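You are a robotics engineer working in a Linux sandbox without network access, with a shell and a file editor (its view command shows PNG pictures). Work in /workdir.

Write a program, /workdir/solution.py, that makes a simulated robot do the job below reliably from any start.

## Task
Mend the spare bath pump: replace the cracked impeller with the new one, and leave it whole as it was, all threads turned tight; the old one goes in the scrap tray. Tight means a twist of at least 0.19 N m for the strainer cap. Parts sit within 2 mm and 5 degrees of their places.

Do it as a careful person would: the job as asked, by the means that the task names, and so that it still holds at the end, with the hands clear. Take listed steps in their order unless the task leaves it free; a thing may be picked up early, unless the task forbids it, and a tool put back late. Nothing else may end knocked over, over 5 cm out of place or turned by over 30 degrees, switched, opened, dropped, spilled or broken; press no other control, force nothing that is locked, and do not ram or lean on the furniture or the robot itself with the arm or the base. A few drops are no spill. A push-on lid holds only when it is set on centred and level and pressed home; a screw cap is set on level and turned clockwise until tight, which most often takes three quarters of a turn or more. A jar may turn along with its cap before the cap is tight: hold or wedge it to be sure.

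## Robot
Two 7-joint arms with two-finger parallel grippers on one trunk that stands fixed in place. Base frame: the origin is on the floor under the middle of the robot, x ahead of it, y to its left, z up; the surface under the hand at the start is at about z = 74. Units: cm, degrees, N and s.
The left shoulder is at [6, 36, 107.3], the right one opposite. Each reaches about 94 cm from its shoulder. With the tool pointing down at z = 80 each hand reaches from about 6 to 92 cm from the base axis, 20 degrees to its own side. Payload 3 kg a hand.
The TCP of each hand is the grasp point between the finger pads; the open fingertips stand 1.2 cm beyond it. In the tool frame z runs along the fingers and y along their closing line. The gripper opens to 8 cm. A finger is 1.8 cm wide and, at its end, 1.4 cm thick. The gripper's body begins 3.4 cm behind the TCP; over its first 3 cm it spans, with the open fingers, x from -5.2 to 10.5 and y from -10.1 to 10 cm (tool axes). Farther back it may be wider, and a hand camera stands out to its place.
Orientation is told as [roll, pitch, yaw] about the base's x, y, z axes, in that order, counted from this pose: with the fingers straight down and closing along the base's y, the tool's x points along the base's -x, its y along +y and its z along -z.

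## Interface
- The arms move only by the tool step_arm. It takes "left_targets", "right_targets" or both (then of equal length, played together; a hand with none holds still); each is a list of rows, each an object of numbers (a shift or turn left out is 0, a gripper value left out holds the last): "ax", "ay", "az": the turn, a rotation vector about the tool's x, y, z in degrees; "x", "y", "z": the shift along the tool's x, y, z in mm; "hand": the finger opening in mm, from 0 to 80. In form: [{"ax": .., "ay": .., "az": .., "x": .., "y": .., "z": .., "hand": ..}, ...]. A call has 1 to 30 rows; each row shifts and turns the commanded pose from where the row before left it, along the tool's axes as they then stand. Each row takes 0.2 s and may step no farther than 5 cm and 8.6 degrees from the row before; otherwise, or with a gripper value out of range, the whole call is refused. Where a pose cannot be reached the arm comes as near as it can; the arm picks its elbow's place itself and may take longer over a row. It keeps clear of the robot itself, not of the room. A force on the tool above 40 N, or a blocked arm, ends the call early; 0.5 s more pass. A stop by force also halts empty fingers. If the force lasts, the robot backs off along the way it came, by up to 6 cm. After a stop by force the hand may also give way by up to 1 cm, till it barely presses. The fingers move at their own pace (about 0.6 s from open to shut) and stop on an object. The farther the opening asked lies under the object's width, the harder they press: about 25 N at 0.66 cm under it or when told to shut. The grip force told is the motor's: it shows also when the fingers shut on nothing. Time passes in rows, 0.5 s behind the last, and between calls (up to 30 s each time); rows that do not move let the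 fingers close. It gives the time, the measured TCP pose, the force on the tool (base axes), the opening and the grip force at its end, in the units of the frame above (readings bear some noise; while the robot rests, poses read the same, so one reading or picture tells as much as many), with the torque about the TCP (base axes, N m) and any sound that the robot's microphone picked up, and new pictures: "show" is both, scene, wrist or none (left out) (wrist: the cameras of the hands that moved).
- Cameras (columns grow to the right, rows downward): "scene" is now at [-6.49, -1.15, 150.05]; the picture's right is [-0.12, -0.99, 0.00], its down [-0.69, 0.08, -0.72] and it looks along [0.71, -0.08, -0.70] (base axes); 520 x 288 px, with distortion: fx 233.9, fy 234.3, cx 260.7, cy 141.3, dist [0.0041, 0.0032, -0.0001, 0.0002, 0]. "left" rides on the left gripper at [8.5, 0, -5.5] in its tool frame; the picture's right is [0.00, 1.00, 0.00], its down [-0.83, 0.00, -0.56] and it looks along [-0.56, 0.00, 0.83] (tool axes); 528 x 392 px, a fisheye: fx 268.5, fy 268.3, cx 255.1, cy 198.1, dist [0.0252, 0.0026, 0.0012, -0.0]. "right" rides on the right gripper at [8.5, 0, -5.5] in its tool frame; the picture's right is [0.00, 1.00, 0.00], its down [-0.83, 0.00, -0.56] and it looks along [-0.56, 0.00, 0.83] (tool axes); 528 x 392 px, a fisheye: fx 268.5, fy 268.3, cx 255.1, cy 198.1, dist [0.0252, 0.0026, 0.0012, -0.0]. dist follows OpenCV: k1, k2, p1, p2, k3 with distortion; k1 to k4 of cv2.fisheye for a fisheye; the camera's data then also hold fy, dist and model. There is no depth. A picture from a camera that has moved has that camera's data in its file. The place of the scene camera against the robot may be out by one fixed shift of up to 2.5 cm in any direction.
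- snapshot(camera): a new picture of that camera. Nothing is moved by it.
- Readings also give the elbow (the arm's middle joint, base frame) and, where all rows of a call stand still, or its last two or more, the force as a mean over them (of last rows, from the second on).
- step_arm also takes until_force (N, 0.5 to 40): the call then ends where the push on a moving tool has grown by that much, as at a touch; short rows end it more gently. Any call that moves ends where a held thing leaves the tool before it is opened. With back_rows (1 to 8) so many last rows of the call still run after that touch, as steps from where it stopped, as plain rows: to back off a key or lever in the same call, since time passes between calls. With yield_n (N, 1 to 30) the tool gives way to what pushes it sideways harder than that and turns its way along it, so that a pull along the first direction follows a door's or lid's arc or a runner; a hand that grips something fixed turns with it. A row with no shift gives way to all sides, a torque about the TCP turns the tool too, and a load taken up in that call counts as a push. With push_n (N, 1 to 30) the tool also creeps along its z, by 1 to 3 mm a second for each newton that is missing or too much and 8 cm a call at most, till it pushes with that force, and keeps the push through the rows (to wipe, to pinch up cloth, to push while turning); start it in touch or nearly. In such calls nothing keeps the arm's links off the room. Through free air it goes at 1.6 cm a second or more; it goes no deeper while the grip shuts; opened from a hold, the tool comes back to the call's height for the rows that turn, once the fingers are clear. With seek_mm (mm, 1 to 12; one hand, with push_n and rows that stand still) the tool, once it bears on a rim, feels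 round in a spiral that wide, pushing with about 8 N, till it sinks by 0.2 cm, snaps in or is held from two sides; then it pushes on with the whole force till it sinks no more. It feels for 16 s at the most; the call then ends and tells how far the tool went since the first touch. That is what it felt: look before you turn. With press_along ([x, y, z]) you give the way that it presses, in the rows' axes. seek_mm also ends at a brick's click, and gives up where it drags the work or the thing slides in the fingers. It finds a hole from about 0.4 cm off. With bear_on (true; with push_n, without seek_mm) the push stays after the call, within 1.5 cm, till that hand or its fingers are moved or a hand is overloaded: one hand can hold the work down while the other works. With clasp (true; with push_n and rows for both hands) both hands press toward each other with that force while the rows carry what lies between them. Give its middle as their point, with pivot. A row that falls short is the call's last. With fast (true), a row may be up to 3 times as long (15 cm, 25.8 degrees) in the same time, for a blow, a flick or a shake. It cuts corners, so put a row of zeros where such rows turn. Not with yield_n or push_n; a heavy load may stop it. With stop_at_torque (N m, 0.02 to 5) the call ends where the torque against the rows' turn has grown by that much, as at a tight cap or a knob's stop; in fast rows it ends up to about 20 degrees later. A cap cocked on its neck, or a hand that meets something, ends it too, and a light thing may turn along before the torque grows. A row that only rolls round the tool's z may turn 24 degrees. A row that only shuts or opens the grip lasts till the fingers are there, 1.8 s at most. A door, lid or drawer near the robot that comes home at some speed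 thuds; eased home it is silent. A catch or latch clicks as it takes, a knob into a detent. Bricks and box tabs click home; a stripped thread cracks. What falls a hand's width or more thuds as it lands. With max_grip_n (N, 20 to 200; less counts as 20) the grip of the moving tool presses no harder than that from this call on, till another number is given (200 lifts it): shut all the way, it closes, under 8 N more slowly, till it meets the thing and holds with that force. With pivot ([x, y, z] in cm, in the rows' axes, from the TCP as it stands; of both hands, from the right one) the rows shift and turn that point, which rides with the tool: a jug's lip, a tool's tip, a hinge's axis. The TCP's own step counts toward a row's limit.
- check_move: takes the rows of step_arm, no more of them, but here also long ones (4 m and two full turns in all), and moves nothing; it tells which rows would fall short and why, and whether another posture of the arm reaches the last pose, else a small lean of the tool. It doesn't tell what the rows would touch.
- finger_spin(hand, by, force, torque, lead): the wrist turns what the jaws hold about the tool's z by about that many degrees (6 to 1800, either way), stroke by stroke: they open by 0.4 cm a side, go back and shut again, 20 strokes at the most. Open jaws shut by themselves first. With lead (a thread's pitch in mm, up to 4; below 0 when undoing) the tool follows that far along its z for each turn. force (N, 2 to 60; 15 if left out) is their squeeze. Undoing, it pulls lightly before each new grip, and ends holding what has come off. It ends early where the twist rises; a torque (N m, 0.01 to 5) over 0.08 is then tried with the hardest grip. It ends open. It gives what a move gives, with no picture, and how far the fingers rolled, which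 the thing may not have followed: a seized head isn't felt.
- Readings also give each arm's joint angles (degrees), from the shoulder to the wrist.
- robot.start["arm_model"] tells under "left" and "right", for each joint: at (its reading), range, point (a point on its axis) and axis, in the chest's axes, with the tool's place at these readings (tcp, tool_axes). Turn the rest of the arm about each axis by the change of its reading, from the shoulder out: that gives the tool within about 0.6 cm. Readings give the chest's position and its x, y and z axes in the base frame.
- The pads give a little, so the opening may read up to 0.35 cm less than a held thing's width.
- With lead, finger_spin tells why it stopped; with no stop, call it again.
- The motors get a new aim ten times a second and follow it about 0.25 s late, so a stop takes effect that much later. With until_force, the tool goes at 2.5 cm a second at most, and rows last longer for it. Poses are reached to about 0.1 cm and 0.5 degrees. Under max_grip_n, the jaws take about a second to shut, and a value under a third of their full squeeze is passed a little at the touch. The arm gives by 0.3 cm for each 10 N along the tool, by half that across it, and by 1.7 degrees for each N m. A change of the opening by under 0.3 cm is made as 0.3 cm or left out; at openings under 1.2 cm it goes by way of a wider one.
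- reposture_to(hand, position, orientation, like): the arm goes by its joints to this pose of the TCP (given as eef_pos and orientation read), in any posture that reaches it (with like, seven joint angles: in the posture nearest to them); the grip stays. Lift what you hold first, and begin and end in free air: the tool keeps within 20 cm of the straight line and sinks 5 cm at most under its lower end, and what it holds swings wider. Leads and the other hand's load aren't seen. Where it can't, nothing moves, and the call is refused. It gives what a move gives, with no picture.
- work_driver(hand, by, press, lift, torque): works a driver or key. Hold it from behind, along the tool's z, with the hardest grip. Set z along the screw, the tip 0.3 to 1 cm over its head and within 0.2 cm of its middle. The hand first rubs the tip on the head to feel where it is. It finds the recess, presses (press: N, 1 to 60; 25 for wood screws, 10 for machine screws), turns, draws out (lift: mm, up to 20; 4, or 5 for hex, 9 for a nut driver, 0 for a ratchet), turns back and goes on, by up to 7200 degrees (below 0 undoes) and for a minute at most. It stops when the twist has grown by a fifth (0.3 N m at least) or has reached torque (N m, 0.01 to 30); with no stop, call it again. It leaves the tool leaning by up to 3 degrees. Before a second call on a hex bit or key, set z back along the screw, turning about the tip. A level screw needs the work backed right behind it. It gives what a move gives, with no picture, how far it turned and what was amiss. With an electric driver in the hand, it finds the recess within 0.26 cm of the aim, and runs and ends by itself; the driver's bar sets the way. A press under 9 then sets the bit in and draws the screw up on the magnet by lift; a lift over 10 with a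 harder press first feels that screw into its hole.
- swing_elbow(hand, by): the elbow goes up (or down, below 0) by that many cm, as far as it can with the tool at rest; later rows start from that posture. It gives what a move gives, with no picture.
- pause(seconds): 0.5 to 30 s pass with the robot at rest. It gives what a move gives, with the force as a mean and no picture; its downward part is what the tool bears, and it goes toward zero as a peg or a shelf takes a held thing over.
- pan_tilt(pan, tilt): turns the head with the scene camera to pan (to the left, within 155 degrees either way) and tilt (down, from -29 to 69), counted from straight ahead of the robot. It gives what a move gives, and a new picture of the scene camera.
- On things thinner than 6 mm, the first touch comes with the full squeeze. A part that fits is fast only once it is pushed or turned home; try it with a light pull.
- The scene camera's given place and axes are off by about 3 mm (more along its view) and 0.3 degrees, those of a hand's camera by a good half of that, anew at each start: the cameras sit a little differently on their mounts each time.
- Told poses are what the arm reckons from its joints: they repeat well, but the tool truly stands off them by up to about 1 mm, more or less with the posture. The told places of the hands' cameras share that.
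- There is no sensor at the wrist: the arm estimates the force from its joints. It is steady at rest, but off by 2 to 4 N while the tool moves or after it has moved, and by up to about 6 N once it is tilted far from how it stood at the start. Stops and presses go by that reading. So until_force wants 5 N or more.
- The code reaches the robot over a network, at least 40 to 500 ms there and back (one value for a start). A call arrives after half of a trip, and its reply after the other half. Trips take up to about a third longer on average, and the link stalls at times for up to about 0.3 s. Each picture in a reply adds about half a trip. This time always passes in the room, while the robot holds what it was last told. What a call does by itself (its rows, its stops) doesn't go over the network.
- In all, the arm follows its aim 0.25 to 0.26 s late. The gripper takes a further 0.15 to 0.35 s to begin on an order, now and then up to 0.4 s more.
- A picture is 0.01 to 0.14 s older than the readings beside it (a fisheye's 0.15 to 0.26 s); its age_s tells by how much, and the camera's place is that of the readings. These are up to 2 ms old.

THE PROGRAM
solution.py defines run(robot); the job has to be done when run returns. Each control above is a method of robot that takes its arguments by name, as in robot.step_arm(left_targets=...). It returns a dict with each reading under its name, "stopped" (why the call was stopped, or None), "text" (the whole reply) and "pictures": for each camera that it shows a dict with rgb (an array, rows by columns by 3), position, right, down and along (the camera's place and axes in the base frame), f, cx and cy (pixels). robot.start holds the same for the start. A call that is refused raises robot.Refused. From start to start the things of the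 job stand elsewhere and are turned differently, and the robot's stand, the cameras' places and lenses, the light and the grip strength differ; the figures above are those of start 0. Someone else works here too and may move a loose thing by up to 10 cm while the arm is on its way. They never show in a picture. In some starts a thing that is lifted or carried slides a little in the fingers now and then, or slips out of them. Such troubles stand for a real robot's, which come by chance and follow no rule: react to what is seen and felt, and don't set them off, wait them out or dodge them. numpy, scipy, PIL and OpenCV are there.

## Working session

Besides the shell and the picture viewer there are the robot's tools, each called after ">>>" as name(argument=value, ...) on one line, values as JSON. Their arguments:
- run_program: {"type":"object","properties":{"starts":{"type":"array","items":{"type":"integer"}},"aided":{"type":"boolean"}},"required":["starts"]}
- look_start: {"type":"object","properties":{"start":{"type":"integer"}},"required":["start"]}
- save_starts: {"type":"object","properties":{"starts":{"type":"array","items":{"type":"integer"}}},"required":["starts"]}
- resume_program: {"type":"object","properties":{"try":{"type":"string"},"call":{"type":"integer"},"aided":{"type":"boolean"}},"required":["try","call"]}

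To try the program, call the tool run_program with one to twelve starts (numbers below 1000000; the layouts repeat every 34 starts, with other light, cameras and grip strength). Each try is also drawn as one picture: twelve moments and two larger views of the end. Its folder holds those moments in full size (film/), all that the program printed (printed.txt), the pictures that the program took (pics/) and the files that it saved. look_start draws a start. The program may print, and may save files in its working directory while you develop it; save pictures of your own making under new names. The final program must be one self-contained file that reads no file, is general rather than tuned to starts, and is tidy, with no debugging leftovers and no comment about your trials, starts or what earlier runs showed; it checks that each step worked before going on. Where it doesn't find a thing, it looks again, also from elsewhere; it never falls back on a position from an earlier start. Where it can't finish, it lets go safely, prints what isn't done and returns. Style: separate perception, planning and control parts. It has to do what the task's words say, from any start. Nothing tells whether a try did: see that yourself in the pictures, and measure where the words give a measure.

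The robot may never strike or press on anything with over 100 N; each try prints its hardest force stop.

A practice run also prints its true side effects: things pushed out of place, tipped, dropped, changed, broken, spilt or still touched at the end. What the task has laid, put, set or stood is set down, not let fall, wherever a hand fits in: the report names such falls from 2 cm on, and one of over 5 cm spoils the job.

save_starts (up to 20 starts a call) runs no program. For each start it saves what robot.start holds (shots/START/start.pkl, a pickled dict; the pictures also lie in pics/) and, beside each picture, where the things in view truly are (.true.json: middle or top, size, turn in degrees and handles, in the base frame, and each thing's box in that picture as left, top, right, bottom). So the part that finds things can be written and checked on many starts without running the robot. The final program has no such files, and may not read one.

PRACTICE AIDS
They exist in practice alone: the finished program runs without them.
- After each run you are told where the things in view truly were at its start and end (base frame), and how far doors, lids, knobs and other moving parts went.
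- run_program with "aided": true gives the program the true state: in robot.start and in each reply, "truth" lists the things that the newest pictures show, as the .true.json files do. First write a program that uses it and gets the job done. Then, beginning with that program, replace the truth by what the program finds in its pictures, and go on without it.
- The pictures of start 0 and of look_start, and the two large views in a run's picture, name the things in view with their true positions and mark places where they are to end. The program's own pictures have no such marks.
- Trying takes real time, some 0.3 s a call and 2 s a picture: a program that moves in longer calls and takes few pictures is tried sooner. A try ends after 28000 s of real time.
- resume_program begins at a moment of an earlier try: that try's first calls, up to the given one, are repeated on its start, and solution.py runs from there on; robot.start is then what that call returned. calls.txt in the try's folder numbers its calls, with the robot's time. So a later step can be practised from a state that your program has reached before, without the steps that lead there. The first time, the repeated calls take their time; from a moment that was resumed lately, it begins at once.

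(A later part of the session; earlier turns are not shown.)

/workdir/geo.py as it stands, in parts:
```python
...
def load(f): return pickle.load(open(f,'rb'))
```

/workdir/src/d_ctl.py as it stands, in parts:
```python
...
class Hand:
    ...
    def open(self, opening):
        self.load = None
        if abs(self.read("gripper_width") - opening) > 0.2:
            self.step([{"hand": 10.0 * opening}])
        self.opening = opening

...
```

>>> run_program(starts=[0,1,5,10,11,13,15,16,21,22,23,28], aided=true)

```text
start 0: the program ran to its end; ended at 706 s after 421 calls; force stops 0; side effects: none; picture: runs/020_start0/film.png
truly, at the start (base frame, cm): spare bath pump middle [65.2, -7.9, 78.1], turned 65.0 degrees; new impeller middle [71.1, 15.0, 75.9], turned 93.0 degrees; pump filter middle [66.1, -8.4, 83.8], turned 65.0 degrees; strainer cap middle [66.1, -8.4, 83.3], turned 65.0 degrees; pump scrap top [64.4, -40.1, 74.4], turned 85.0 degrees; spare bath pump leaflet middle [41.8, -11.5, 87.3], turned 77.0 degrees; blue shorts middle [43.1, -54.6, 77.4], its own corners (two of the hem, then the upper outer ends) [[47.7, -55.6, 74.1], [46.8, -42.7, 74.1], [36.4, -42.8, 74.5], [33.8, -57.6, 74.2]], the middle of its top edge [41.1, -47.0, 74.1], 18% lying open; scrap tray middle [64.4, -40.1, 74.8], turned 85.0 degrees; yellow t-shirt middle [42.2, 26.6, 77.2], its own corners (two of the hem, then the upper outer ends) [[50.1, 27.0, 74.1], [42.9, 26.2, 74.1], [37.3, 36.4, 74.1], [47.7, 18.9, 74.1]], the middle of its top edge [33.8, 28.8, 74.5], 20% lying open; spares dish middle [71.1, 15.0, 74.8], turned 93.0 degrees
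truly, at the end (base frame, cm): spare bath pump middle [64.9, -8.4, 78.1], turned 68.0 degrees; pump filter middle [65.8, -8.7, 83.8], turned 57.0 degrees; strainer cap middle [65.9, -8.8, 83.3], turned 127.0 degrees; cracked impeller middle [64.0, -40.5, 75.9], turned -45.0 degrees; pump scrap top [64.4, -40.1, 74.4], turned 85.0 degrees; yellow t-shirt middle [42.2, 26.6, 77.2], its own corners (two of the hem, then the upper outer ends) [[50.1, 27.0, 74.1], [42.9, 26.2, 74.1], [37.3, 36.4, 74.1], [47.7, 18.9, 74.1]], the middle of its top edge [33.8, 28.8, 74.5], 20% lying open; blue shorts middle [43.1, -54.6, 77.4], its own corners (two of the hem, then the upper outer ends) [[47.7, -55.6, 74.1], [46.8, -42.7, 74.1], [36.4, -42.8, 74.5], [33.8, -57.6, 74.2]], the middle of its top edge [41.1, -47.0, 74.1], 18% lying open; scrap tray middle [64.4, -40.1, 74.8], turned 85.0 degrees; spare bath pump leaflet middle [41.8, -11.5, 87.3], turned 77.0 degrees
the cap is home and bore a twist of 0.47 N m
The pump is mended.
t=706 real=2084

start 1: the program ran to its end; ended at 807 s after 655 calls; force stops 0; side effects: none; picture: runs/020_start1/film.png
truly, at the start (base frame, cm): spare bath pump middle [74.2, -4.2, 78.1], turned 78.0 degrees; new impeller middle [81.9, 27.8, 75.9], turned 111.0 degrees; pump filter middle [75.2, -4.5, 83.8], turned 78.0 degrees; strainer cap middle [75.2, -4.5, 83.3], turned 78.0 degrees; pump scrap top [73.0, -23.9, 74.4], turned 111.0 degrees; yellow t-shirt middle [52.2, 41.6, 77.2], its own corners (two of the hem, then the upper outer ends) [[60.1, 42.0, 74.1], [52.9, 41.2, 74.1], [47.3, 51.4, 74.1], [57.7, 33.9, 74.1]], the middle of its top edge [43.8, 43.8, 74.5], 20% lying open; spare bath pump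 leaflet middle [50.0, 3.2, 87.3], turned 89.0 degrees; spares dish middle [81.9, 27.8, 74.8], turned 111.0 degrees; blue shorts middle [53.1, -39.5, 77.4], its own corners (two of the hem, then the upper outer ends) [[57.7, -40.6, 74.1], [56.8, -27.6, 74.1], [46.4, -27.7, 74.5], [43.8, -42.5, 74.2]], the middle of its top edge [51.1, -32.0, 74.1], 18% lying open; scrap tray middle [73.0, -23.9, 74.8], turned 111.0 degrees
truly, at the end (base frame, cm): spare bath pump middle [72.9, 4.7, 78.1], turned 23.0 degrees; new impeller middle [78.7, 16.1, 75.5], turned -169.0 degrees; pump cover middle [71.5, 27.8, 75.3], turned 0.0 degrees; pump filter middle [85.3, 15.8, 75.3], turned 60.0 degrees; strainer cap middle [71.4, 19.8, 76.3], turned -178.0 degrees; cracked impeller middle [79.3, 9.8, 75.5], turned 21.0 degrees; pump scrap top [73.0, -23.9, 74.4], turned 111.0 degrees; yellow t-shirt middle [52.2, 41.6, 77.2], its own corners (two of the hem, then the upper outer ends) [[60.1, 42.0, 74.1], [52.9, 41.2, 74.1], [47.3, 51.4, 74.1], [57.7, 33.9, 74.1]], the middle of its top edge [43.8, 43.8, 74.5], 20% lying open; blue shorts middle [53.1, -39.5, 77.4], its own corners (two of the hem, then the upper outer ends) [[57.7, -40.6, 74.1], [56.8, -27.6, 74.1], [46.4, -27.7, 74.5], [43.8, -42.5, 74.2]], the middle of its top edge [51.1, -32.0, 74.1], 18% lying open
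Stopped, because the new impeller does not go into its seat. Not done: fit the new impeller, the cover and the filter; turn the strainer cap tight; leave the cracked impeller in the scrap tray and the pump in its place.
t=807 real=1874

start 5: the program ran to its end; ended at 401 s after 267 calls; force stops 0; side effects: none; picture: runs/020_start5/film.png
truly, at the start (base frame, cm): spare bath pump middle [74.4, 12.3, 78.1], turned 95.0 degrees; new impeller middle [81.4, 24.9, 75.9], turned 97.0 degrees; pump filter middle [75.5, 12.4, 83.8], turned 95.0 degrees; strainer cap middle [75.5, 12.4, 83.3], turned 95.0 degrees; pump scrap top [72.3, -21.0, 74.4], turned 112.0 degrees; yellow t-shirt middle [52.2, 41.6, 77.2], its own corners (two of the hem, then the upper outer ends) [[60.1, 42.0, 74.1], [52.9, 41.2, 74.1], [47.3, 51.4, 74.1], [57.7, 33.9, 74.1]], the middle of its top edge [43.8, 43.8, 74.5], 20% lying open; spare bath pump leaflet middle [49.4, 2.0, 87.3], turned 92.0 degrees; scrap tray middle [72.3, -21.0, 74.8], turned 112.0 degrees; blue shorts middle [53.1, -39.5, 77.4], its own corners (two of the hem, then the upper outer ends) [[57.7, -40.6, 74.1], [56.8, -27.6, 74.1], [46.4, -27.7, 74.5], [43.8, -42.5, 74.2]], the middle of its top edge [51.1, -32.0, 74.1], 18% lying open; spares dish middle [81.4, 24.9, 74.8], turned 97.0 degrees
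truly, at the end (base frame, cm): spare bath pump middle [69.0, 5.3, 78.1], turned 24.0 degrees; pump cover middle [69.5, 4.4, 82.9], turned 12.0 degrees; pump filter middle [95.3, 16.6, 75.3], turned 136.0 degrees; strainer cap middle [69.5, 20.4, 76.3], turned 150.0 degrees; cracked impeller middle [75.5, 10.3, 75.5], turned 29.0 degrees; pump scrap top [72.3, -21.0, 74.4], turned 112.0 degrees; blue shorts middle [53.1, -39.5, 77.4], its own corners (two of the hem, then the upper outer ends) [[57.7, -40.6, 74.1], [56.8, -27.6, 74.1], [46.4, -27.7, 74.5], [43.8, -42.5, 74.2]], the middle of its top edge [51.1, -32.0, 74.1], 18% lying open; yellow t-shirt middle [52.2, 41.6, 77.2], its own corners (two of the hem, then the upper outer ends) [[60.1, 42.0, 74.1], [52.9, 41.2, 74.1], [47.3, 51.4, 74.1], [57.7, 33.9, 74.1]], the middle of its top edge [43.8, 43.8, 74.5], 20% lying open
Stopped, because the left arm did not get where it was sent: stopped in row 4 (left hand): the held thing left the tool; the commanded pose is now the measured one. Not done: fit the new impeller, the cover and the filter; turn the strainer cap tight; leave the cracked impeller in the scrap tray and the pump in its place.
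t=401 real=1113

start 10: the program ran to its end; ended at 450 s after 244 calls; force stops 0; side effects: none; picture: runs/020_start10/film.png
truly, at the start (base frame, cm): spare bath pump middle [77.0, 11.6, 78.1], turned 108.0 degrees; new impeller middle [80.7, 25.6, 75.9], turned 103.0 degrees; pump filter middle [78.0, 11.9, 83.8], turned 108.0 degrees; strainer cap middle [78.0, 11.9, 83.3], turned 108.0 degrees; pump scrap top [79.3, -20.4, 74.4], turned 88.0 degrees; yellow t-shirt middle [52.2, 41.6, 77.2], its own corners (two of the hem, then the upper outer ends) [[60.1, 42.0, 74.1], [52.9, 41.2, 74.1], [47.3, 51.4, 74.1], [57.7, 33.9, 74.1]], the middle of its top edge [43.8, 43.8, 74.5], 20% lying open; spare bath pump leaflet middle [50.6, 3.3, 87.3], turned 76.0 degrees; blue shorts middle [53.1, -39.5, 77.4], its own corners (two of the hem, then the upper outer ends) [[57.7, -40.6, 74.1], [56.8, -27.6, 74.1], [46.4, -27.7, 74.5], [43.8, -42.5, 74.2]], the middle of its top edge [51.1, -32.0, 74.1], 18% lying open; spares dish middle [80.7, 25.6, 74.8], turned 103.0 degrees
truly, at the end (base frame, cm): spare bath pump middle [74.0, 14.7, 78.1], turned 5.0 degrees; new impeller middle [74.1, 13.7, 82.1], turned 107.0 degrees; pump cover middle [94.5, 32.7, 75.3], turned 46.0 degrees; pump filter middle [78.1, 37.7, 75.3], turned 14.0 degrees; strainer cap middle [68.0, 33.8, 76.3], turned 163.0 degrees; cracked impeller middle [70.1, 21.8, 75.5], turned -15.0 degrees; pump scrap top [79.3, -20.4, 74.4], turned 88.0 degrees; blue shorts middle [53.1, -39.5, 77.4], its own corners (two of the hem, then the upper outer ends) [[57.7, -40.6, 74.1], [56.8, -27.6, 74.1], [46.4, -27.7, 74.5], [43.8, -42.5, 74.2]], the middle of its top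 edge [51.1, -32.0, 74.1], 18% lying open; yellow t-shirt middle [52.2, 41.6, 77.2], its own corners (two of the hem, then the upper outer ends) [[60.1, 42.0, 74.1], [52.9, 41.2, 74.1], [47.3, 51.4, 74.1], [57.7, 33.9, 74.1]], the middle of its top edge [43.8, 43.8, 74.5], 20% lying open
Stopped, because the cover could not be brought near the pump. Not done: fit the new impeller, the cover and the filter; turn the strainer cap tight; leave the cracked impeller in the scrap tray and the pump in its place.
t=450 real=1203

start 11: the program ran to its end; ended at 821 s after 433 calls; force stops 0; side effects: none; picture: runs/020_start11/film.png
truly, at the start (base frame, cm): spare bath pump middle [73.9, 1.6, 78.1], turned 114.0 degrees; new impeller middle [78.8, 30.0, 75.9], turned 100.0 degrees; pump filter middle [74.8, 2.0, 83.8], turned 114.0 degrees; strainer cap middle [74.8, 2.0, 83.3], turned 114.0 degrees; pump scrap top [78.3, -23.3, 74.4], turned 78.0 degrees; yellow t-shirt middle [52.2, 41.6, 77.2], its own corners (two of the hem, then the upper outer ends) [[60.1, 42.0, 74.1], [52.9, 41.2, 74.1], [47.3, 51.4, 74.1], [57.7, 33.9, 74.1]], the middle of its top edge [43.8, 43.8, 74.5], 20% lying open; blue shorts middle [53.1, -39.6, 77.4], its own corners (two of the hem, then the upper outer ends) [[57.7, -40.6, 74.1], [56.8, -27.7, 74.1], [46.4, -27.8, 74.5], [43.8, -42.6, 74.2]], the middle of its top edge [51.1, -32.0, 74.1], 18% lying open; spare bath pump leaflet middle [49.7, 1.7, 87.3], turned 97.0 degrees; spares dish middle [78.8, 30.0, 74.8], turned 100.0 degrees; scrap tray middle [78.3, -23.3, 74.8], turned 78.0 degrees
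truly, at the end (base frame, cm): spare bath pump middle [73.8, 1.7, 78.1], turned 116.0 degrees; pump filter middle [74.7, 2.1, 83.8], turned 65.0 degrees; strainer cap middle [74.7, 2.1, 83.3], turned 175.0 degrees; cracked impeller middle [78.5, -23.3, 75.9], turned 178.0 degrees; pump scrap top [78.3, -23.3, 74.4], turned 78.0 degrees; yellow t-shirt middle [52.2, 41.6, 77.2], its own corners (two of the hem, then the upper outer ends) [[60.1, 42.0, 74.1], [52.9, 41.2, 74.1], [47.3, 51.4, 74.1], [57.7, 33.9, 74.1]], the middle of its top edge [43.8, 43.8, 74.5], 20% lying open; blue shorts middle [53.1, -39.6, 77.4], its own corners (two of the hem, then the upper outer ends) [[57.7, -40.6, 74.1], [56.8, -27.7, 74.1], [46.4, -27.8, 74.5], [43.8, -42.6, 74.2]], the middle of its top edge [51.1, -32.0, 74.1], 18% lying open
the cap is home and bore a twist of 0.42 N m
The pump is mended.
t=821 real=2271

start 13: the program ran to its end; ended at 284 s after 162 calls; force stops 0; side effects: none; picture: runs/020_start13/film.png
truly, at the start (base frame, cm): spare bath pump middle [73.0, -0.4, 78.1], turned 24.0 degrees; new impeller middle [66.0, 21.9, 75.9], turned 92.0 degrees; pump filter middle [73.4, -1.3, 83.8], turned 24.0 degrees; strainer cap middle [73.4, -1.3, 83.3], turned 24.0 degrees; pump scrap top [65.5, -34.0, 74.4], turned 98.0 degrees; spare bath pump leaflet middle [39.6, -7.7, 87.3], turned 92.0 degrees; yellow t-shirt middle [42.2, 31.6, 77.2], its own corners (two of the hem, then the upper outer ends) [[50.1, 32.0, 74.1], [42.9, 31.2, 74.1], [37.3, 41.4, 74.1], [47.7, 23.9, 74.1]], the middle of its top edge [33.8, 33.8, 74.5], 20% lying open; spares dish middle [66.0, 21.9, 74.8], turned 92.0 degrees; scrap tray middle [65.5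, -34.0, 74.8], turned 98.0 degrees
truly, at the end (base frame, cm): spare bath pump middle [73.0, -0.4, 78.1], turned 24.0 degrees; new impeller middle [66.0, 21.9, 75.9], turned 92.0 degrees; pump cover middle [73.4, -1.3, 82.9], turned 24.0 degrees; pump filter middle [73.4, -1.3, 83.8], turned 24.0 degrees; strainer cap middle [73.4, -1.3, 83.3], turned 24.0 degrees; pump scrap top [65.5, -34.0, 74.4], turned 98.0 degrees; yellow t-shirt middle [42.2, 31.6, 77.2], its own corners (two of the hem, then the upper outer ends) [[50.1, 32.0, 74.1], [42.9, 31.2, 74.1], [37.3, 41.4, 74.1], [47.7, 23.9, 74.1]], the middle of its top edge [33.8, 33.8, 74.5], 20% lying open; blue shorts middle [43.1, -49.6, 77.4], its own corners (two of the hem, then the upper outer ends) [[47.7, -50.6, 74.1], [46.8, -37.7, 74.1], [36.4, -37.8, 74.5], [33.8, -52.6, 74.2]], the middle of its top edge [41.1, -42.0, 74.1], 18% lying open; scrap tray middle [65.5, -34.0, 74.8], turned 98.0 degrees; spares dish middle [66.0, 21.9, 74.8], turned 92.0 degrees
Stopped, because the pump could not be taken hold of. Not done: take hold of the pump; take the cracked impeller out; fit the new impeller, the cover and the filter; turn the strainer cap tight; leave the cracked impeller in the scrap tray and the pump in its place.
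t=284 real=358

start 15: the program ran to its end; ended at 701 s after 403 calls; force stops 0; side effects: none; picture: runs/020_start15/film.png
truly, at the start (base frame, cm): spare bath pump middle [69.8, -14.7, 78.1], turned 153.0 degrees; new impeller middle [67.1, 17.9, 75.9], turned 80.0 degrees; pump cover middle [70.3, -13.7, 82.9], turned 153.0 degrees; pump filter middle [70.3, -13.7, 83.8], turned 153.0 degrees; strainer cap middle [70.3, -13.7, 83.3], turned 153.0 degrees; pump scrap top [73.9, -38.4, 74.4], turned 83.0 degrees; scrap tray middle [73.9, -38.4, 74.8], turned 83.0 degrees; spare bath pump leaflet middle [45.9, -14.7, 87.3], turned 82.0 degrees; spares dish middle [67.1, 17.9, 74.8], turned 80.0 degrees; blue shorts middle [48.2, -54.6, 77.4], its own corners (two of the hem, then the upper outer ends) [[52.7, -55.6, 74.1], [51.8, -42.6, 74.1], [41.4, -42.7, 74.5], [38.8, -57.6, 74.2]], the middle of its top edge [46.1, -47.0, 74.1], 18% lying open; yellow t-shirt middle [47.2, 26.6, 77.2], its own corners (two of the hem, then the upper outer ends) [[55.1, 27.0, 74.1], [47.9, 26.2, 74.1], [42.3, 36.4, 74.1], [52.7, 18.9, 74.1]], the middle of its top edge [38.8, 28.8, 74.5], 20% lying open
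truly, at the end (base frame, cm): spare bath pump middle [69.8, -14.5, 78.1], turned 151.0 degrees; pump cover middle [70.3, -13.6, 82.9], turned 151.0 degrees; pump filter middle [70.3, -13.6, 83.8], turned 154.0 degrees; strainer cap middle [70.3, -13.6, 83.3], turned -167.0 degrees; cracked impeller middle [74.0, -38.5, 75.9], turned 154.0 degrees; pump scrap top [73.9, -38.4, 74.4], turned 83.0 degrees; yellow t-shirt middle [47.2, 26.6, 77.2], its own corners (two of the hem, then the upper outer ends) [[55.1, 27.0, 74.1], [47.9, 26.2, 74.1], [42.3, 36.4, 74.1], [52.7, 18.9, 74.1]], the middle of its top edge [38.8, 28.8, 74.5], 20% lying open; blue shorts middle [48.2, -54.6, 77.4], its own corners (two of the hem, then the upper outer ends) [[52.7, -55.6, 74.1], [51.8, -42.6, 74.1], [41.4, -42.7, 74.5], [38.8, -57.6, 74.2]], the middle of its top edge [46.1, -47.0, 74.1], 18% lying open; spare bath pump leaflet middle [45.9, -14.7, 87.3], turned 82.0 degrees; scrap tray middle [73.9, -38.4, 74.8], turned 83.0 degrees
the cap is home and bore a twist of 0.58 N m
The pump is mended.
t=701 real=2188

start 16: the program ran to its end; ended at 593 s after 411 calls; force stops 0; side effects: none; picture: runs/020_start16/film.png
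truly, at the start (base frame, cm): spare bath pump middle [51.3, -0.9, 78.1], turned -114.0 degrees; new impeller middle [69.3, -21.4, 75.9], turned -73.0 degrees; pump cover middle [50.3, -0.5, 82.9], turned -114.0 degrees; pump filter middle [50.3, -0.5, 83.8], turned -114.0 degrees; strainer cap middle [50.3, -0.5, 83.3], turned -114.0 degrees; pump scrap top [67.1, 25.1, 74.4], turned -128.0 degrees; spares dish middle [69.3, -21.4, 74.8], turned -73.0 degrees; scrap tray middle [67.1, 25.1, 74.8], turned -128.0 degrees
truly, at the end (base frame, cm): spare bath pump middle [51.4, -0.9, 78.1], turned -111.0 degrees; pump filter middle [50.4, -0.5, 83.8], turned -128.0 degrees; strainer cap middle [50.4, -0.5, 83.3], turned -111.0 degrees; cracked impeller middle [67.1, 24.8, 75.9], turned -136.0 degrees; pump scrap top [67.1, 25.1, 74.4], turned -128.0 degrees; scrap tray middle [67.1, 25.1, 74.8], turned -128.0 degrees
the cap is home and bore a twist of 0.42 N m
The pump is mended.
t=593 real=1806

start 21: the program ran to its end; ended at 117 s after 84 calls; force stops 0; side effects: none; picture: runs/020_start21/film.png
truly, at the start (base frame, cm): spare bath pump middle [81.1, -19.2, 78.1], turned 70.0 degrees; new impeller middle [76.1, 16.6, 75.9], turned 66.0 degrees; pump filter middle [82.1, -19.5, 83.8], turned 70.0 degrees; strainer cap middle [82.1, -19.5, 83.3], turned 70.0 degrees; pump scrap top [73.2, -40.6, 74.4], turned 115.0 degrees; spare bath pump leaflet middle [49.4, -13.0, 87.3], turned 79.0 degrees; yellow t-shirt middle [52.2, 26.6, 77.2], its own corners (two of the hem, then the upper outer ends) [[60.1, 27.0, 74.1], [52.9, 26.2, 74.1], [47.3, 36.4, 74.1], [57.7, 18.9, 74.1]], the middle of its top edge [43.8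, 28.8, 74.5], 20% lying open; blue shorts middle [53.2, -54.5, 77.4], its own corners (two of the hem, then the upper outer ends) [[57.7, -55.6, 74.1], [56.8, -42.6, 74.1], [46.4, -42.7, 74.5], [43.8, -57.5, 74.2]], the middle of its top edge [51.1, -47.0, 74.1], 18% lying open; spares dish middle [76.1, 16.6, 74.8], turned 66.0 degrees
truly, at the end (base frame, cm): spare bath pump middle [81.1, -19.2, 78.1], turned 70.0 degrees; new impeller middle [76.1, 16.6, 75.9], turned 66.0 degrees; pump filter middle [82.1, -19.5, 83.8], turned 70.0 degrees; strainer cap middle [82.1, -19.5, 83.3], turned 70.0 degrees; pump scrap top [73.2, -40.6, 74.4], turned 115.0 degrees; yellow t-shirt middle [52.2, 26.6, 77.2], its own corners (two of the hem, then the upper outer ends) [[60.1, 27.0, 74.1], [52.9, 26.2, 74.1], [47.3, 36.4, 74.1], [57.7, 18.9, 74.1]], the middle of its top edge [43.8, 28.8, 74.5], 20% lying open; blue shorts middle [53.2, -54.5, 77.4], its own corners (two of the hem, then the upper outer ends) [[57.7, -55.6, 74.1], [56.8, -42.6, 74.1], [46.4, -42.7, 74.5], [43.8, -57.5, 74.2]], the middle of its top edge [51.1, -47.0, 74.1], 18% lying open; spare bath pump leaflet middle [49.4, -13.0, 87.3], turned 79.0 degrees; scrap tray middle [73.2, -40.6, 74.8], turned 115.0 degrees
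Stopped, because the pump could not be taken hold of. Not done: take hold of the pump; take the cracked impeller out; fit the new impeller, the cover and the filter; turn the strainer cap tight; leave the cracked impeller in the scrap tray and the pump in its place.
t=117 real=165

start 22: the program ran to its end; ended at 653 s after 429 calls; force stops 0; side effects: none; picture: runs/020_start22/film.png
truly, at the start (base frame, cm): spare bath pump middle [76.9, -11.7, 78.1], turned 51.0 degrees; new impeller middle [81.2, 15.2, 75.9], turned 95.0 degrees; pump filter middle [77.7, -12.4, 83.8], turned 51.0 degrees; strainer cap middle [77.7, -12.4, 83.3], turned 51.0 degrees; pump scrap top [80.2, -28.2, 74.4], turned 120.0 degrees; blue shorts middle [53.1, -49.6, 77.4], its own corners (two of the hem, then the upper outer ends) [[57.7, -50.6, 74.1], [56.8, -37.7, 74.1], [46.4, -37.8, 74.5], [43.8, -52.6, 74.2]], the middle of its top edge [51.1, -42.0, 74.1], 18% lying open; yellow t-shirt middle [52.2, 31.6, 77.2], its own corners (two of the hem, then the upper outer ends) [[60.1, 32.0, 74.1], [52.9, 31.2, 74.1], [47.3, 41.4, 74.1], [57.7, 23.9, 74.1]], the middle of its top edge [43.8, 33.8, 74.5], 20% lying open; spare bath pump leaflet middle [51.3, -7.2, 87.3], turned 91.0 degrees; spares dish middle [81.2, 15.2, 74.8], turned 95.0 degrees
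truly, at the end (base frame, cm): spare bath pump middle [76.8, -11.8, 78.1], turned 49.0 degrees; pump cover middle [77.6, -12.5, 82.9], turned 56.0 degrees; pump filter middle [77.6, -12.5, 83.8], turned 39.0 degrees; strainer cap middle [77.6, -12.5, 83.3], turned 115.0 degrees; cracked impeller middle [79.9, -28.3, 75.9], turned 178.0 degrees; pump scrap top [80.2, -28.2, 74.4], turned 120.0 degrees; yellow t-shirt middle [52.2, 31.6, 77.2], its own corners (two of the hem, then the upper outer ends) [[60.1, 32.0, 74.1], [52.9, 31.2, 74.1], [47.3, 41.4, 74.1], [57.7, 23.9, 74.1]], the middle of its top edge [43.8, 33.8, 74.5], 20% lying open; blue shorts middle [53.1, -49.6, 77.4], its own corners (two of the hem, then the upper outer ends) [[57.7, -50.6, 74.1], [56.8, -37.7, 74.1], [46.4, -37.8, 74.5], [43.8, -52.6, 74.2]], the middle of its top edge [51.1, -42.0, 74.1], 18% lying open; spare bath pump leaflet middle [51.3, -7.2, 87.3], turned 91.0 degrees
the cap is home and bore a twist of 0.48 N m
The pump is mended.
t=653 real=1970

start 23: the program ran to its end; ended at 592 s after 410 calls; force stops 0; side effects: none; picture: runs/020_start23/film.png
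truly, at the start (base frame, cm): spare bath pump middle [71.2, 15.2, 78.1], turned 103.0 degrees; new impeller middle [71.2, 35.9, 75.9], turned 114.0 degrees; pump filter middle [72.2, 15.4, 83.8], turned 103.0 degrees; strainer cap middle [72.2, 15.4, 83.3], turned 103.0 degrees; pump scrap top [65.1, -17.3, 74.4], turned 79.0 degrees; yellow t-shirt middle [42.2, 46.6, 77.2], its own corners (two of the hem, then the upper outer ends) [[50.1, 47.0, 74.1], [42.9, 46.2, 74.1], [37.3, 56.4, 74.1], [47.7, 38.9, 74.1]], the middle of its top edge [33.8, 48.8, 74.5], 20% lying open; scrap tray middle [65.1, -17.3, 74.8], turned 79.0 degrees; spares dish middle [71.2, 35.9, 74.8], turned 114.0 degrees; spare bath pump leaflet middle [36.6, 8.3, 87.3], turned 93.0 degrees; blue shorts middle [43.1, -34.6, 77.4], its own corners (two of the hem, then the upper outer ends) [[47.7, -35.6, 74.1], [46.8, -22.7, 74.1], [36.4, -22.8, 74.5], [33.8, -37.6, 74.2]], the middle of its top edge [41.1, -27.0, 74.1], 18% lying open
truly, at the end (base frame, cm): spare bath pump middle [71.2, 14.8, 78.1], turned 106.0 degrees; pump filter middle [72.3, 15.0, 83.8], turned 105.0 degrees; strainer cap middle [72.2, 15.1, 83.3], turned 107.0 degrees; cracked impeller middle [65.4, -17.2, 75.9], turned -16.0 degrees; pump scrap top [65.1, -17.3, 74.4], turned 79.0 degrees; blue shorts middle [43.1, -34.6, 77.4], its own corners (two of the hem, then the upper outer ends) [[47.7, -35.6, 74.1], [46.8, -22.7, 74.1], [36.4, -22.8, 74.5], [33.8, -37.6, 74.2]], the middle of its top edge [41.1, -27.0, 74.1], 18% lying open; yellow t-shirt middle [42.2, 46.6, 77.2], its own corners (two of the hem, then the upper outer ends) [[50.1, 47.0, 74.1], [42.9, 46.2, 74.1], [37.3, 56.4, 74.1], [47.7,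 38.9, 74.1]], the middle of its top edge [33.8, 48.8, 74.5], 20% lying open; spares dish middle [71.2, 35.9, 74.8], turned 114.0 degrees
the cap is home and bore a twist of 0.42 N m
The pump is mended.
t=592 real=1844

start 28: the program ran to its end; ended at 754 s after 450 calls; force stops 0; side effects: none; picture: runs/020_start28/film.png
truly, at the start (base frame, cm): spare bath pump middle [71.8, 2.6, 78.1], turned 31.0 degrees; new impeller middle [78.7, 22.9, 75.9], turned 106.0 degrees; pump filter middle [72.4, 1.7, 83.8], turned 31.0 degrees; strainer cap middle [72.4, 1.7, 83.3], turned 31.0 degrees; pump scrap top [78.2, -25.3, 74.4], turned 61.0 degrees; yellow t-shirt middle [52.2, 36.6, 77.2], its own corners (two of the hem, then the upper outer ends) [[60.1, 37.0, 74.1], [52.9, 36.2, 74.1], [47.3, 46.4, 74.1], [57.7, 28.9, 74.1]], the middle of its top edge [43.8, 38.8, 74.5], 20% lying open; blue shorts middle [53.1, -44.6, 77.4], its own corners (two of the hem, then the upper outer ends) [[57.7, -45.6, 74.1], [56.8, -32.7, 74.1], [46.4, -32.8, 74.5], [43.8, -47.6, 74.2]], the middle of its top edge [51.1, -37.0, 74.1], 18% lying open; spare bath pump leaflet middle [51.2, -4.6, 87.3], turned 102.0 degrees; spares dish middle [78.7, 22.9, 74.8], turned 106.0 degrees; scrap tray middle [78.2, -25.3, 74.8], turned 61.0 degrees
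truly, at the end (base frame, cm): spare bath pump middle [71.8, 2.3, 78.1], turned 30.0 degrees; pump cover middle [72.3, 1.4, 82.9], turned 37.0 degrees; pump filter middle [72.3, 1.4, 83.8], turned 29.0 degrees; strainer cap middle [72.3, 1.4, 83.3], turned 61.0 degrees; cracked impeller middle [78.1, -25.7, 75.9], turned 165.0 degrees; pump scrap top [78.2, -25.3, 74.4], turned 61.0 degrees; yellow t-shirt middle [52.2, 36.6, 77.2], its own corners (two of the hem, then the upper outer ends) [[60.1, 37.0, 74.1], [52.9, 36.2, 74.1], [47.3, 46.4, 74.1], [57.7, 28.9, 74.1]], the middle of its top edge [43.8, 38.8, 74.5], 20% lying open; blue shorts middle [53.1, -44.6, 77.4], its own corners (two of the hem, then the upper outer ends) [[57.7, -45.6, 74.1], [56.8, -32.7, 74.1], [46.4, -32.8, 74.5], [43.8, -47.6, 74.2]], the middle of its top edge [51.1, -37.0, 74.1], 18% lying open
the strainer cap slipped from the fingers
the cap is home and bore a twist of 0.52 N m
The pump is mended.
t=754 real=2138
```

```bash
cd /workdir; cat > lg.sh <<'E'
#!/bin/bash
# lg.sh run start from to [grep] [width]
awk -v a=$3 -v b=$4 '{c=substr($2,2)+0; if($2~/^c[0-9]+$/ && c>=a && c<=b) print}' runs/$1_start$2/log.txt | grep -E "${5:-.}" | sed -E 's/^ *[0-9.]* //; s/step //; s/SEE //; s/ tilt 0$//; s/  */ /g; s/.until_force.: /uf/; s/.stop_at_torque.: /st/; s/ j4 [0-9.]*//; s/stopped in (row [0-9]+) \([a-z]* hand\): /\1 /; s/; the commanded.*//; s/np.float64//g; s/strainer_cap/cap/g; s/_impeller//g; s/pump_(cover|filter)/\1/; s/\[ /[/g' | cut -c1-${6:-170}
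E
chmod +x lg.sh; ./lg.sh 020 13 20 62 "SEE|CALC find_b|until|STOP" | head -24; echo; ./lg.sh 020 21 20 45 "SEE|CALC find_b|until|STOP" | head
```

```text
c23 v007 prepare/find_pump: cap foot 74.00 [73.41 -1.41] fit 0.47 off [0.21 0.59] err [0.01 -0.11] [81.0, 85.6]
c23 CALC find_barb (112.0, 0.23324194232133605)
c28 v008 prepare/shift_pump: cap foot 74.00 [73.53 -1.46] fit 0.36 off [0.12 -0.05] err [0.13 -0.16] [81.0, 85.6]
c30 l prepare/shift_pump/grasp:pump 11 {uf8.0} [73.49, -1.42, 84.24] F [0.2, 0.6, 0.8] Tz -0.06 -0.06 w 8.01 0.2 
c31 v009 prepare/shift_pump/grasp:pump cap foot 74.00 [73.06 -1.44] fit 0.10 off [-0.47 0.02] err [-0.34 -0.14] [81.0, 85.6]
c37 v010 prepare/find_pump: cap foot 74.00 [73.54 -1.49] fit 0.48 off [0.14 -0.08] err [0.14 -0.19] [81.0, 85.6]
c37 CALC find_barb (112.0, 0.2473455281024473)
c42 v011 prepare/shift_pump: cap foot 74.00 [73.54 -1.43] fit 0.36 off [-0.01 0.06] err [0.14 -0.13] [81.0, 85.6]
c44 l prepare/shift_pump/grasp:pump 11 {uf8.0} [73.51, -1.36, 84.29] F [2.2, 0.1, 0.6] Tz 0.07 0.02 w 8.01 0.1 
c45 v012 prepare/shift_pump/grasp:pump cap foot 74.00 [73.08 -1.46] fit 0.10 off [-0.46 -0.03] err [-0.32 -0.16] [81.0, 85.6]
c51 v013 prepare/find_pump: cap foot 74.00 [73.53 -1.5 ] fit 0.47 off [-0.01 -0.01] err [0.13 -0.2 ] [81.0, 85.6]
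c51 CALC find_barb (112.0, 0.2388972368583687)
c56 v014 prepare/shift_pump: cap foot 74.00 [73.53 -1.44] fit 0.37 off [0. 0.06] err [0.13 -0.14] [81.0, 85.6]
c58 l prepare/shift_pump/grasp:pump 11 {uf8.0} [73.55, -1.39, 84.26] F [1.5, -0.4, 0.2] Tz -0.11 -0.13 w 8.01 0.0 
c59 v015 prepare/shift_pump/grasp:pump cap foot 74.00 [73.12 -1.45] fit 0.09 off [-0.42 -0.01] err [-0.28 -0.15] [81.0, 85.6]

c23 v007 prepare/find_pump: cap foot 74.00 [82.12 -19.59] fit 0.49 off [0.52 -0.39] err [0.02 -0.09] [81.0, 85.6]
c23 CALC find_barb (162.0, 0.09030513348305337)
c26 v008 prepare/shift_pump: cap foot 74.00 [81.96 -19.4 ] fit 0.25 off [-0.16 0.19] err [-0.14 0.1 ] [81.0, 85.6]
c29 v009 prepare/find_pump: cap foot 74.00 [82.13 -19.58] fit 0.50 off [0.01 0.01] err [0.03 -0.08] [81.0, 85.6]
c29 CALC find_barb (162.0, 0.13155801745180276)
c32 v010 prepare/shift_pump: cap foot 74.00 [81.92 -19.39] fit 0.24 off [-0.2 0.19] err [-0.18 0.11] [81.0, 85.6]
c35 v011 prepare/find_pump: cap foot 74.00 [82.12 -19.57] fit 0.50 off [-0.01 0.01] err [0.02 -0.07] [81.0, 85.6]
c35 CALC find_barb (162.0, 0.10640797185585253)
c38 v012 prepare/shift_pump: cap foot 74.00 [81.95 -19.39] fit 0.23 off [-0.17 0.18] err [-0.15 0.11] [81.0, 85.6]
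c41 v013 prepare/find_pump: cap foot 74.00 [82.13 -19.59] fit 0.50 off [0.01 -0.02] err [0.03 -0.09] [81.0, 85.6]
```

```bash
cd /workdir; ./lg.sh 020 1 205 275 "SEE|CALC|until|STOP" ; echo; ./lg.sh 020 5 250 270; echo; ./lg.sh 020 28 140 450 "left the tool|recover" | head -12
```

```text
c205 v033 sight: neck foot 74.00 [72.75 3.89] fit 0.41 off [-0.64 0.18]
c208 v034 put_in/take/spot:new new foot 74.40 [82. 27.65] fit 0.49 off [0.4 0.05] err [0.1 -0.15] [74.4, 77.4]
c210 l put_in/take/grasp:new 11 {uf8.0} [82.02, 27.65, 77.58] F [2.1, -0.7, 2.9] Tz -0.07 -0.4 w 3.46 0.1 
c211 v035 put_in/take/grasp:new new foot 74.40 [81.97 27.62] fit 0.40 off [-0.04 -0.04] err [0.07 -0.18] [74.4, 77.4]
c218 v036 put_in/insert:new new foot 86.10 [72.84 3.93] fit 0.16 off [0.09 0.04] err [0.04 -0.17] [86.2, 89.2]
c220 l put_in/insert:new 12 {uf12.0} [72.83, 3.84, 85.34] F [2.0, -0.2, 2.0] Tz -0.26 -0.5 w 1.09 23.2 STOP row 11 the force on the tool changed by as much as was asked
c223 l put_in/insert:new 5 {uf12.0} [72.87, 3.95, 85.33] F [1.3, -0.5, 2.1] Tz -0.17 -0.47 w 1.09 23.1 STOP row 4 the force on the tool changed by as much as was asked
c226 l put_in/insert:new 5 {uf12.0} [72.75, 4.04, 85.35] F [1.6, -0.7, 2.0] Tz -0.06 -0.46 w 1.09 22.6 STOP row 4 the force on the tool changed by as much as was asked
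c229 l put_in/insert:new 5 {uf12.0} [72.5, 3.87, 85.35] F [1.3, 0.5, 1.3] Tz -0.08 -0.43 w 1.09 23.1 STOP row 4 the force on the tool changed by as much as was asked
c232 l put_in/insert:new 5 {uf12.0} [72.82, 3.75, 85.31] F [1.2, -1.3, 2.4] Tz -0.2 -0.47 w 1.12 22.8 STOP row 4 the force on the tool changed by as much as was asked
c235 l put_in/insert:new 5 {uf12.0} [73.05, 3.86, 85.27] F [1.0, 0.1, 0.6] Tz -0.2 -0.46 w 1.12 23.1 STOP row 5 the force on the tool changed by as much as was asked
c238 l put_in/insert:new 5 {uf12.0} [72.84, 4.16, 85.33] F [2.0, 0.7, 2.3] Tz -0.17 -0.38 w 1.12 22.7 STOP row 4 the force on the tool changed by as much as was asked
c241 l put_in/insert:new 5 {uf12.0} [72.7, 4.12, 85.34] F [1.5, 0.5, 1.7] Tz -0.16 -0.38 w 1.12 22.9 STOP row 4 the force on the tool changed by as much as was asked
c244 l put_in/insert:new 5 {uf12.0} [72.4, 3.94, 85.34] F [1.8, -0.6, 1.4] Tz 0.0 -0.43 w 1.12 23.1 STOP row 4 the force on the tool changed by as much as was asked
c247 l put_in/insert:new 5 {uf12.0} [72.59, 3.6, 85.32] F [1.5, -0.5, 0.7] Tz -0.15 -0.4 w 1.12 22.8 STOP row 4 the force on the tool changed by as much as was asked
c250 l put_in/insert:new 5 {uf12.0} [72.89, 3.6, 85.28] F [2.3, -0.2, 0.3] Tz -0.19 -0.44 w 1.12 23.3 STOP row 5 the force on the tool changed by as much as was asked
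c257 l put_in/put_aside/stand/lower:new 12 {uf5.0} [78.76, 15.91, 77.63] F [1.1, -0.7, 1.7] Tz -0.14 -0.42 w 1.09 22.7 STOP row 11 the force on the tool changed by as muc
c260 v037 put_in/put_aside/stand/spot:new new foot 74.00 [78.8 15.88] fit 0.48 off [0.05 -0.01] err [0.1 -0.22] [74.0, 77.0]
c263 v038 put_in/take/spot:new new foot 74.00 [78.79 15.87] fit 0.45 off [-0.01 -0.01] err [0.09 -0.23] [74.0, 77.0]
c265 l put_in/take/grasp:new 11 {uf8.0} [78.79, 15.92, 77.24] F [1.4, -1.3, 1.4] Tz 0.11 -0.46 w 3.5 0.0 
c266 v039 put_in/take/grasp:new new foot 74.00 [78.77 15.85] fit 0.35 off [-0.02 -0.01] err [0.07 -0.25] [74.0, 77.0]
c273 v040 put_in/insert:new new foot 86.10 [72.88 3.89] fit 0.16 off [0.14 0. ] err [0.08 -0.21] [86.1, 89.1]
c275 l put_in/insert:new 12 {uf12.0} [72.83, 3.91, 85.4] F [1.4, -1.2, 2.5] Tz -0.11 -0.5 w 1.09 22.9 STOP row 11 the force on the tool changed by as much as was asked

c250 v044 put_in/take/spot:filter filter foot 74.00 [85.45 12.36] fit 0.69 off [0. 0.01] err [-0.05 0.06] [74.0, 76.6]
c251 l put_in/take/grasp:filter 1 [85.45, 12.35, 81.36] F [1.1, -2.5, -0.3] Tz 0.03 0.75 w 6.82 0.0 
c252 l put_in/take/grasp:filter 11 {uf8.0} [85.43, 12.36, 75.86] F [2.3, -2.5, 0.1] Tz 0.07 0.76 w 6.82 0.0 
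c253 v045 put_in/take/grasp:filter filter foot 74.00 [85.38 12.39] fit 0.55 off [-0.08 0.03] err [-0.12 0.09] [74.0, 76.6]
c254 l put_in/take/grasp:filter 1 0.0 [85.44, 12.36, 75.85] F [2.4, -2.4, 0.2] Tz 0.06 0.75 w 4.45 38.0 
c255 l put_in/take/lift:filter 3 [85.39, 12.37, 78.77] F [1.0, -1.5, -1.1] Tz 0.0 0.74 w 4.45 38.0 
c256 l put_in/insert/travel:filter 4 [85.48, 12.33, 88.05] F [1.7, -0.7, -1.2] Tz -0.04 0.73 w 3.46 0.1 STOP row 4 the held thing left the tool
c256 Traceback (most recent call last):
c257 l _l/let_go/put_aside/stand/travel:filter 4 [85.48, 12.33, 78.82] F [1.6, -1.5, 0.1] Tz 0.07 0.74 w 0.0 21.7 
c258 l _l/let_go: 1 64.5 [85.46, 12.35, 78.79] F [1.2, -1.7, -0.3] Tz 0.13 0.72 w 6.48 0.0 
c259 l _l/let_go: 11 {uf15.0} [85.48, 12.34, 84.34] F [0.4, -1.5, 1.6] Tz -0.1 0.72 w 6.48 0.0 
c260 l _l/let_go/rest/travel: 16 [51.93, 39.99, 112.0] F [2.8, -1.5, 0.8] Tz 0.02 0.7 w 6.48 0.1 
c261 repo l _l/let_go/rest/travel: 0 [51.93, 39.97, 112.01] F [2.4, -0.6, 1.2] Tz 0.02 0.72 w 6.48 0.2 
c262 r _l/let_go/withdraw: 1 80.0 [69.5, 3.96, 79.46] F [2.9, 0.9, -0.3] Tz 0.7 0.01 w 8.0 0.0 
c263 r _l/let_go/withdraw: 4 [70.12, 0.2, 79.4] F [2.3, 1.4, -0.4] Tz 0.62 0.04 w 8.0 0.2 
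c264 r _l/let_go/withdraw: 4 [70.2, 0.1, 93.4] F [1.8, -0.1, -1.4] Tz 0.53 0.03 w 8.0 0.0 
c265 r _l/let_go: 11 {uf15.0} [70.26, 0.04, 98.89] F [2.6, 1.6, -2.2] Tz 0.56 0.0 w 8.0 0.1 
c266 r _l/let_go/rest/travel: 15 [52.12, -40.21, 111.82] F [0.6, 1.6, 0.1] Tz 0.08 -0.15 w 8.0 0.0 
c267 repo r _l/let_go/rest/travel: 0 [52.0, -40.03, 112.01] F [-0.2, -0.2, 1.2] Tz 0.02 -0.16 w 8.0 0.0 

c177 r take_out/lift:cap 5 [74.05, -8.64, 90.53] F [0.2, -1.3, -0.9] Tz 0.27 0.28 w 2.38 0.1 STOP row 5 the held thing left the tool
c178 r take_out/recover:cap 1 74.0 [74.04, -8.64, 90.53] F [0.1, -1.3, -1.1] Tz 0.26 0.28 w 7.42 0.1 
c179 r take_out/recover:cap 1 [74.04, -8.67, 92.46] F [-0.2, -0.8, -1.6] Tz 0.2 0.3 w 7.42 0.0 
c180 r take_out/recover/sight/travel:cap 4 [74.03, -8.68, 89.82] F [-0.2, -0.1, -1.1] Tz 0.14 0.33 w 7.42 0.0 
c181 repo r take_out/recover/sight/travel:cap 0 [74.02, -8.67, 89.81] F [0.1, -0.5, -0.5] Tz 0.11 0.38 w 7.42 0.1 
c182 v026 take_out/recover/sight:cap cap foot 81.80 [74.01 -8.68] fit 0.36 off [-0.01 -0.01] err [-0.09 -0.08] [81.8, 86.3]
```

```bash
cd /workdir; cat > vv.py <<'E'
import sys,pickle,cv2,numpy as np
# vv.py out cols scale run:start:n ...
out,cols,scale=sys.argv[1],int(sys.argv[2]),float(sys.argv[3]); ims=[]
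for a in sys.argv[4:]:
    r,s,n=a.split(':'); p=pickle.load(open(f'/workdir/runs/{r}_start{s}/v{int(n):03d}.pkl','rb'))
    im=cv2.resize(p['rgb'][...,::-1],None,fx=scale,fy=scale,interpolation=cv2.INTER_CUBIC); cv2.putText(im,a+' '+p['who'][-28:],(4,14),0,0.45,(0,0,255),1); ims.append(im)
while len(ims)%cols: ims.append(ims[0]*0)
cv2.imwrite(out,np.vstack([np.hstack(ims[i:i+cols]) for i in range(0,len(ims),cols)]))
E
python3 vv.py view/a.png 3 1 020:1:33 020:13:9 020:21:8 020:13:8 020:0:33 020:28:26; ./lg.sh 020 10 195 244 "SEE|STOP|CALC" | tail -n 12; grep -h " sight: neck" runs/020_start*/log.txt | cut -c1-110
```

```text
c197 l take_out/put_aside/stand/lower:cracked 12 {uf5.0} [70.04, 21.8, 77.29] F [0.0, 1.6, 2.3] Tz 0.15 0.3 w 1.05 35.4 STOP row 12 the force on the tool changed by as mu
c200 v032 take_out/put_aside/stand/spot:cracked cracked foot 74.00 [70.12 21.77] fit 0.37 off [0.08 -0.01] err [0.02 -0.03] [74.0, 77.0]
c205 v033 sight: neck foot 74.00 [74.1 13.73] fit 0.45 off [0.01 0. ]
c210 v034 put_in/take/spot:new new foot 74.40 [80.67 25.52] fit 0.50 off [0.27 -0.08] err [-0.03 -0.08] [74.4, 77.4]
c213 v035 put_in/take/grasp:new new foot 74.40 [80.66 25.55] fit 0.45 off [-0.01 0.04] err [-0.04 -0.05] [74.4, 77.4]
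c220 v036 put_in/insert:new new foot 86.10 [74.19 13.7 ] fit 0.18 off [0.09 -0.02] err [-0.01 0. ] [86.1, 89.1]
c227 v037 put_in/sits_home/sight:new new foot 80.60 [74.13 13.65] fit 0.40 off [0.03 -0.07] err [0.03 -0.05] [80.6, 83.6]
c228 CALC find_height (80.71112306535137, 0.2617160379886627)
c232 v039 put_in/take/spot:cover cover foot 74.00 [89.4 37.25] fit 0.00 off [1.32 -0.6 ] err [-5.1 4.55] [74.0, 76.6]
c232 v039 put_in/take/spot:cover cover foot 74.00 [94.58 32.64] fit 0.56 off [6.5 -5.21] err [0.08 -0.06] [74.0, 76.6]
 346.1 c207 SEE v033 sight: neck foot 74.00 [66.41 -8.6 ] fit 0.48 off [0.05 0.  ]
 296.7 c205 SEE v033 sight: neck foot 74.00 [72.75  3.89] fit 0.41 off [-0.64  0.18]
 386.0 c205 SEE v033 sight: neck foot 74.00 [74.1  13.73] fit 0.45 off [0.01 0.  ]
 463.1 c249 SEE v040 sight: neck foot 74.00 [72.89 -1.82] fit 0.43 off [0.02 0.09]
 402.2 c232 SEE v037 sight: neck foot 74.00 [ 70.29 -13.68] fit 0.45 off [-0.04  0.07]
 298.3 c207 SEE v033 sight: neck foot 74.00 [50.24 -0.81] fit 0.47 off [ 0.02 -0.03]
 369.5 c247 SEE v040 sight: neck foot 74.00 [71.83 -4.48] fit 0.60 off [-0.01  0.05]
 296.6 c205 SEE v033 sight: neck foot 74.00 [72.27 15.44] fit 0.51 off [ 0.01 -0.01]
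 425.8 c257 SEE v044 sight: neck foot 74.00 [74.09 -8.5 ] fit 0.38 off [0.07 0.17]
 310.0 c201 SEE v033 sight: neck foot 74.00 [69.37  4.43] fit 0.51 off [-0.01  0.07]
```

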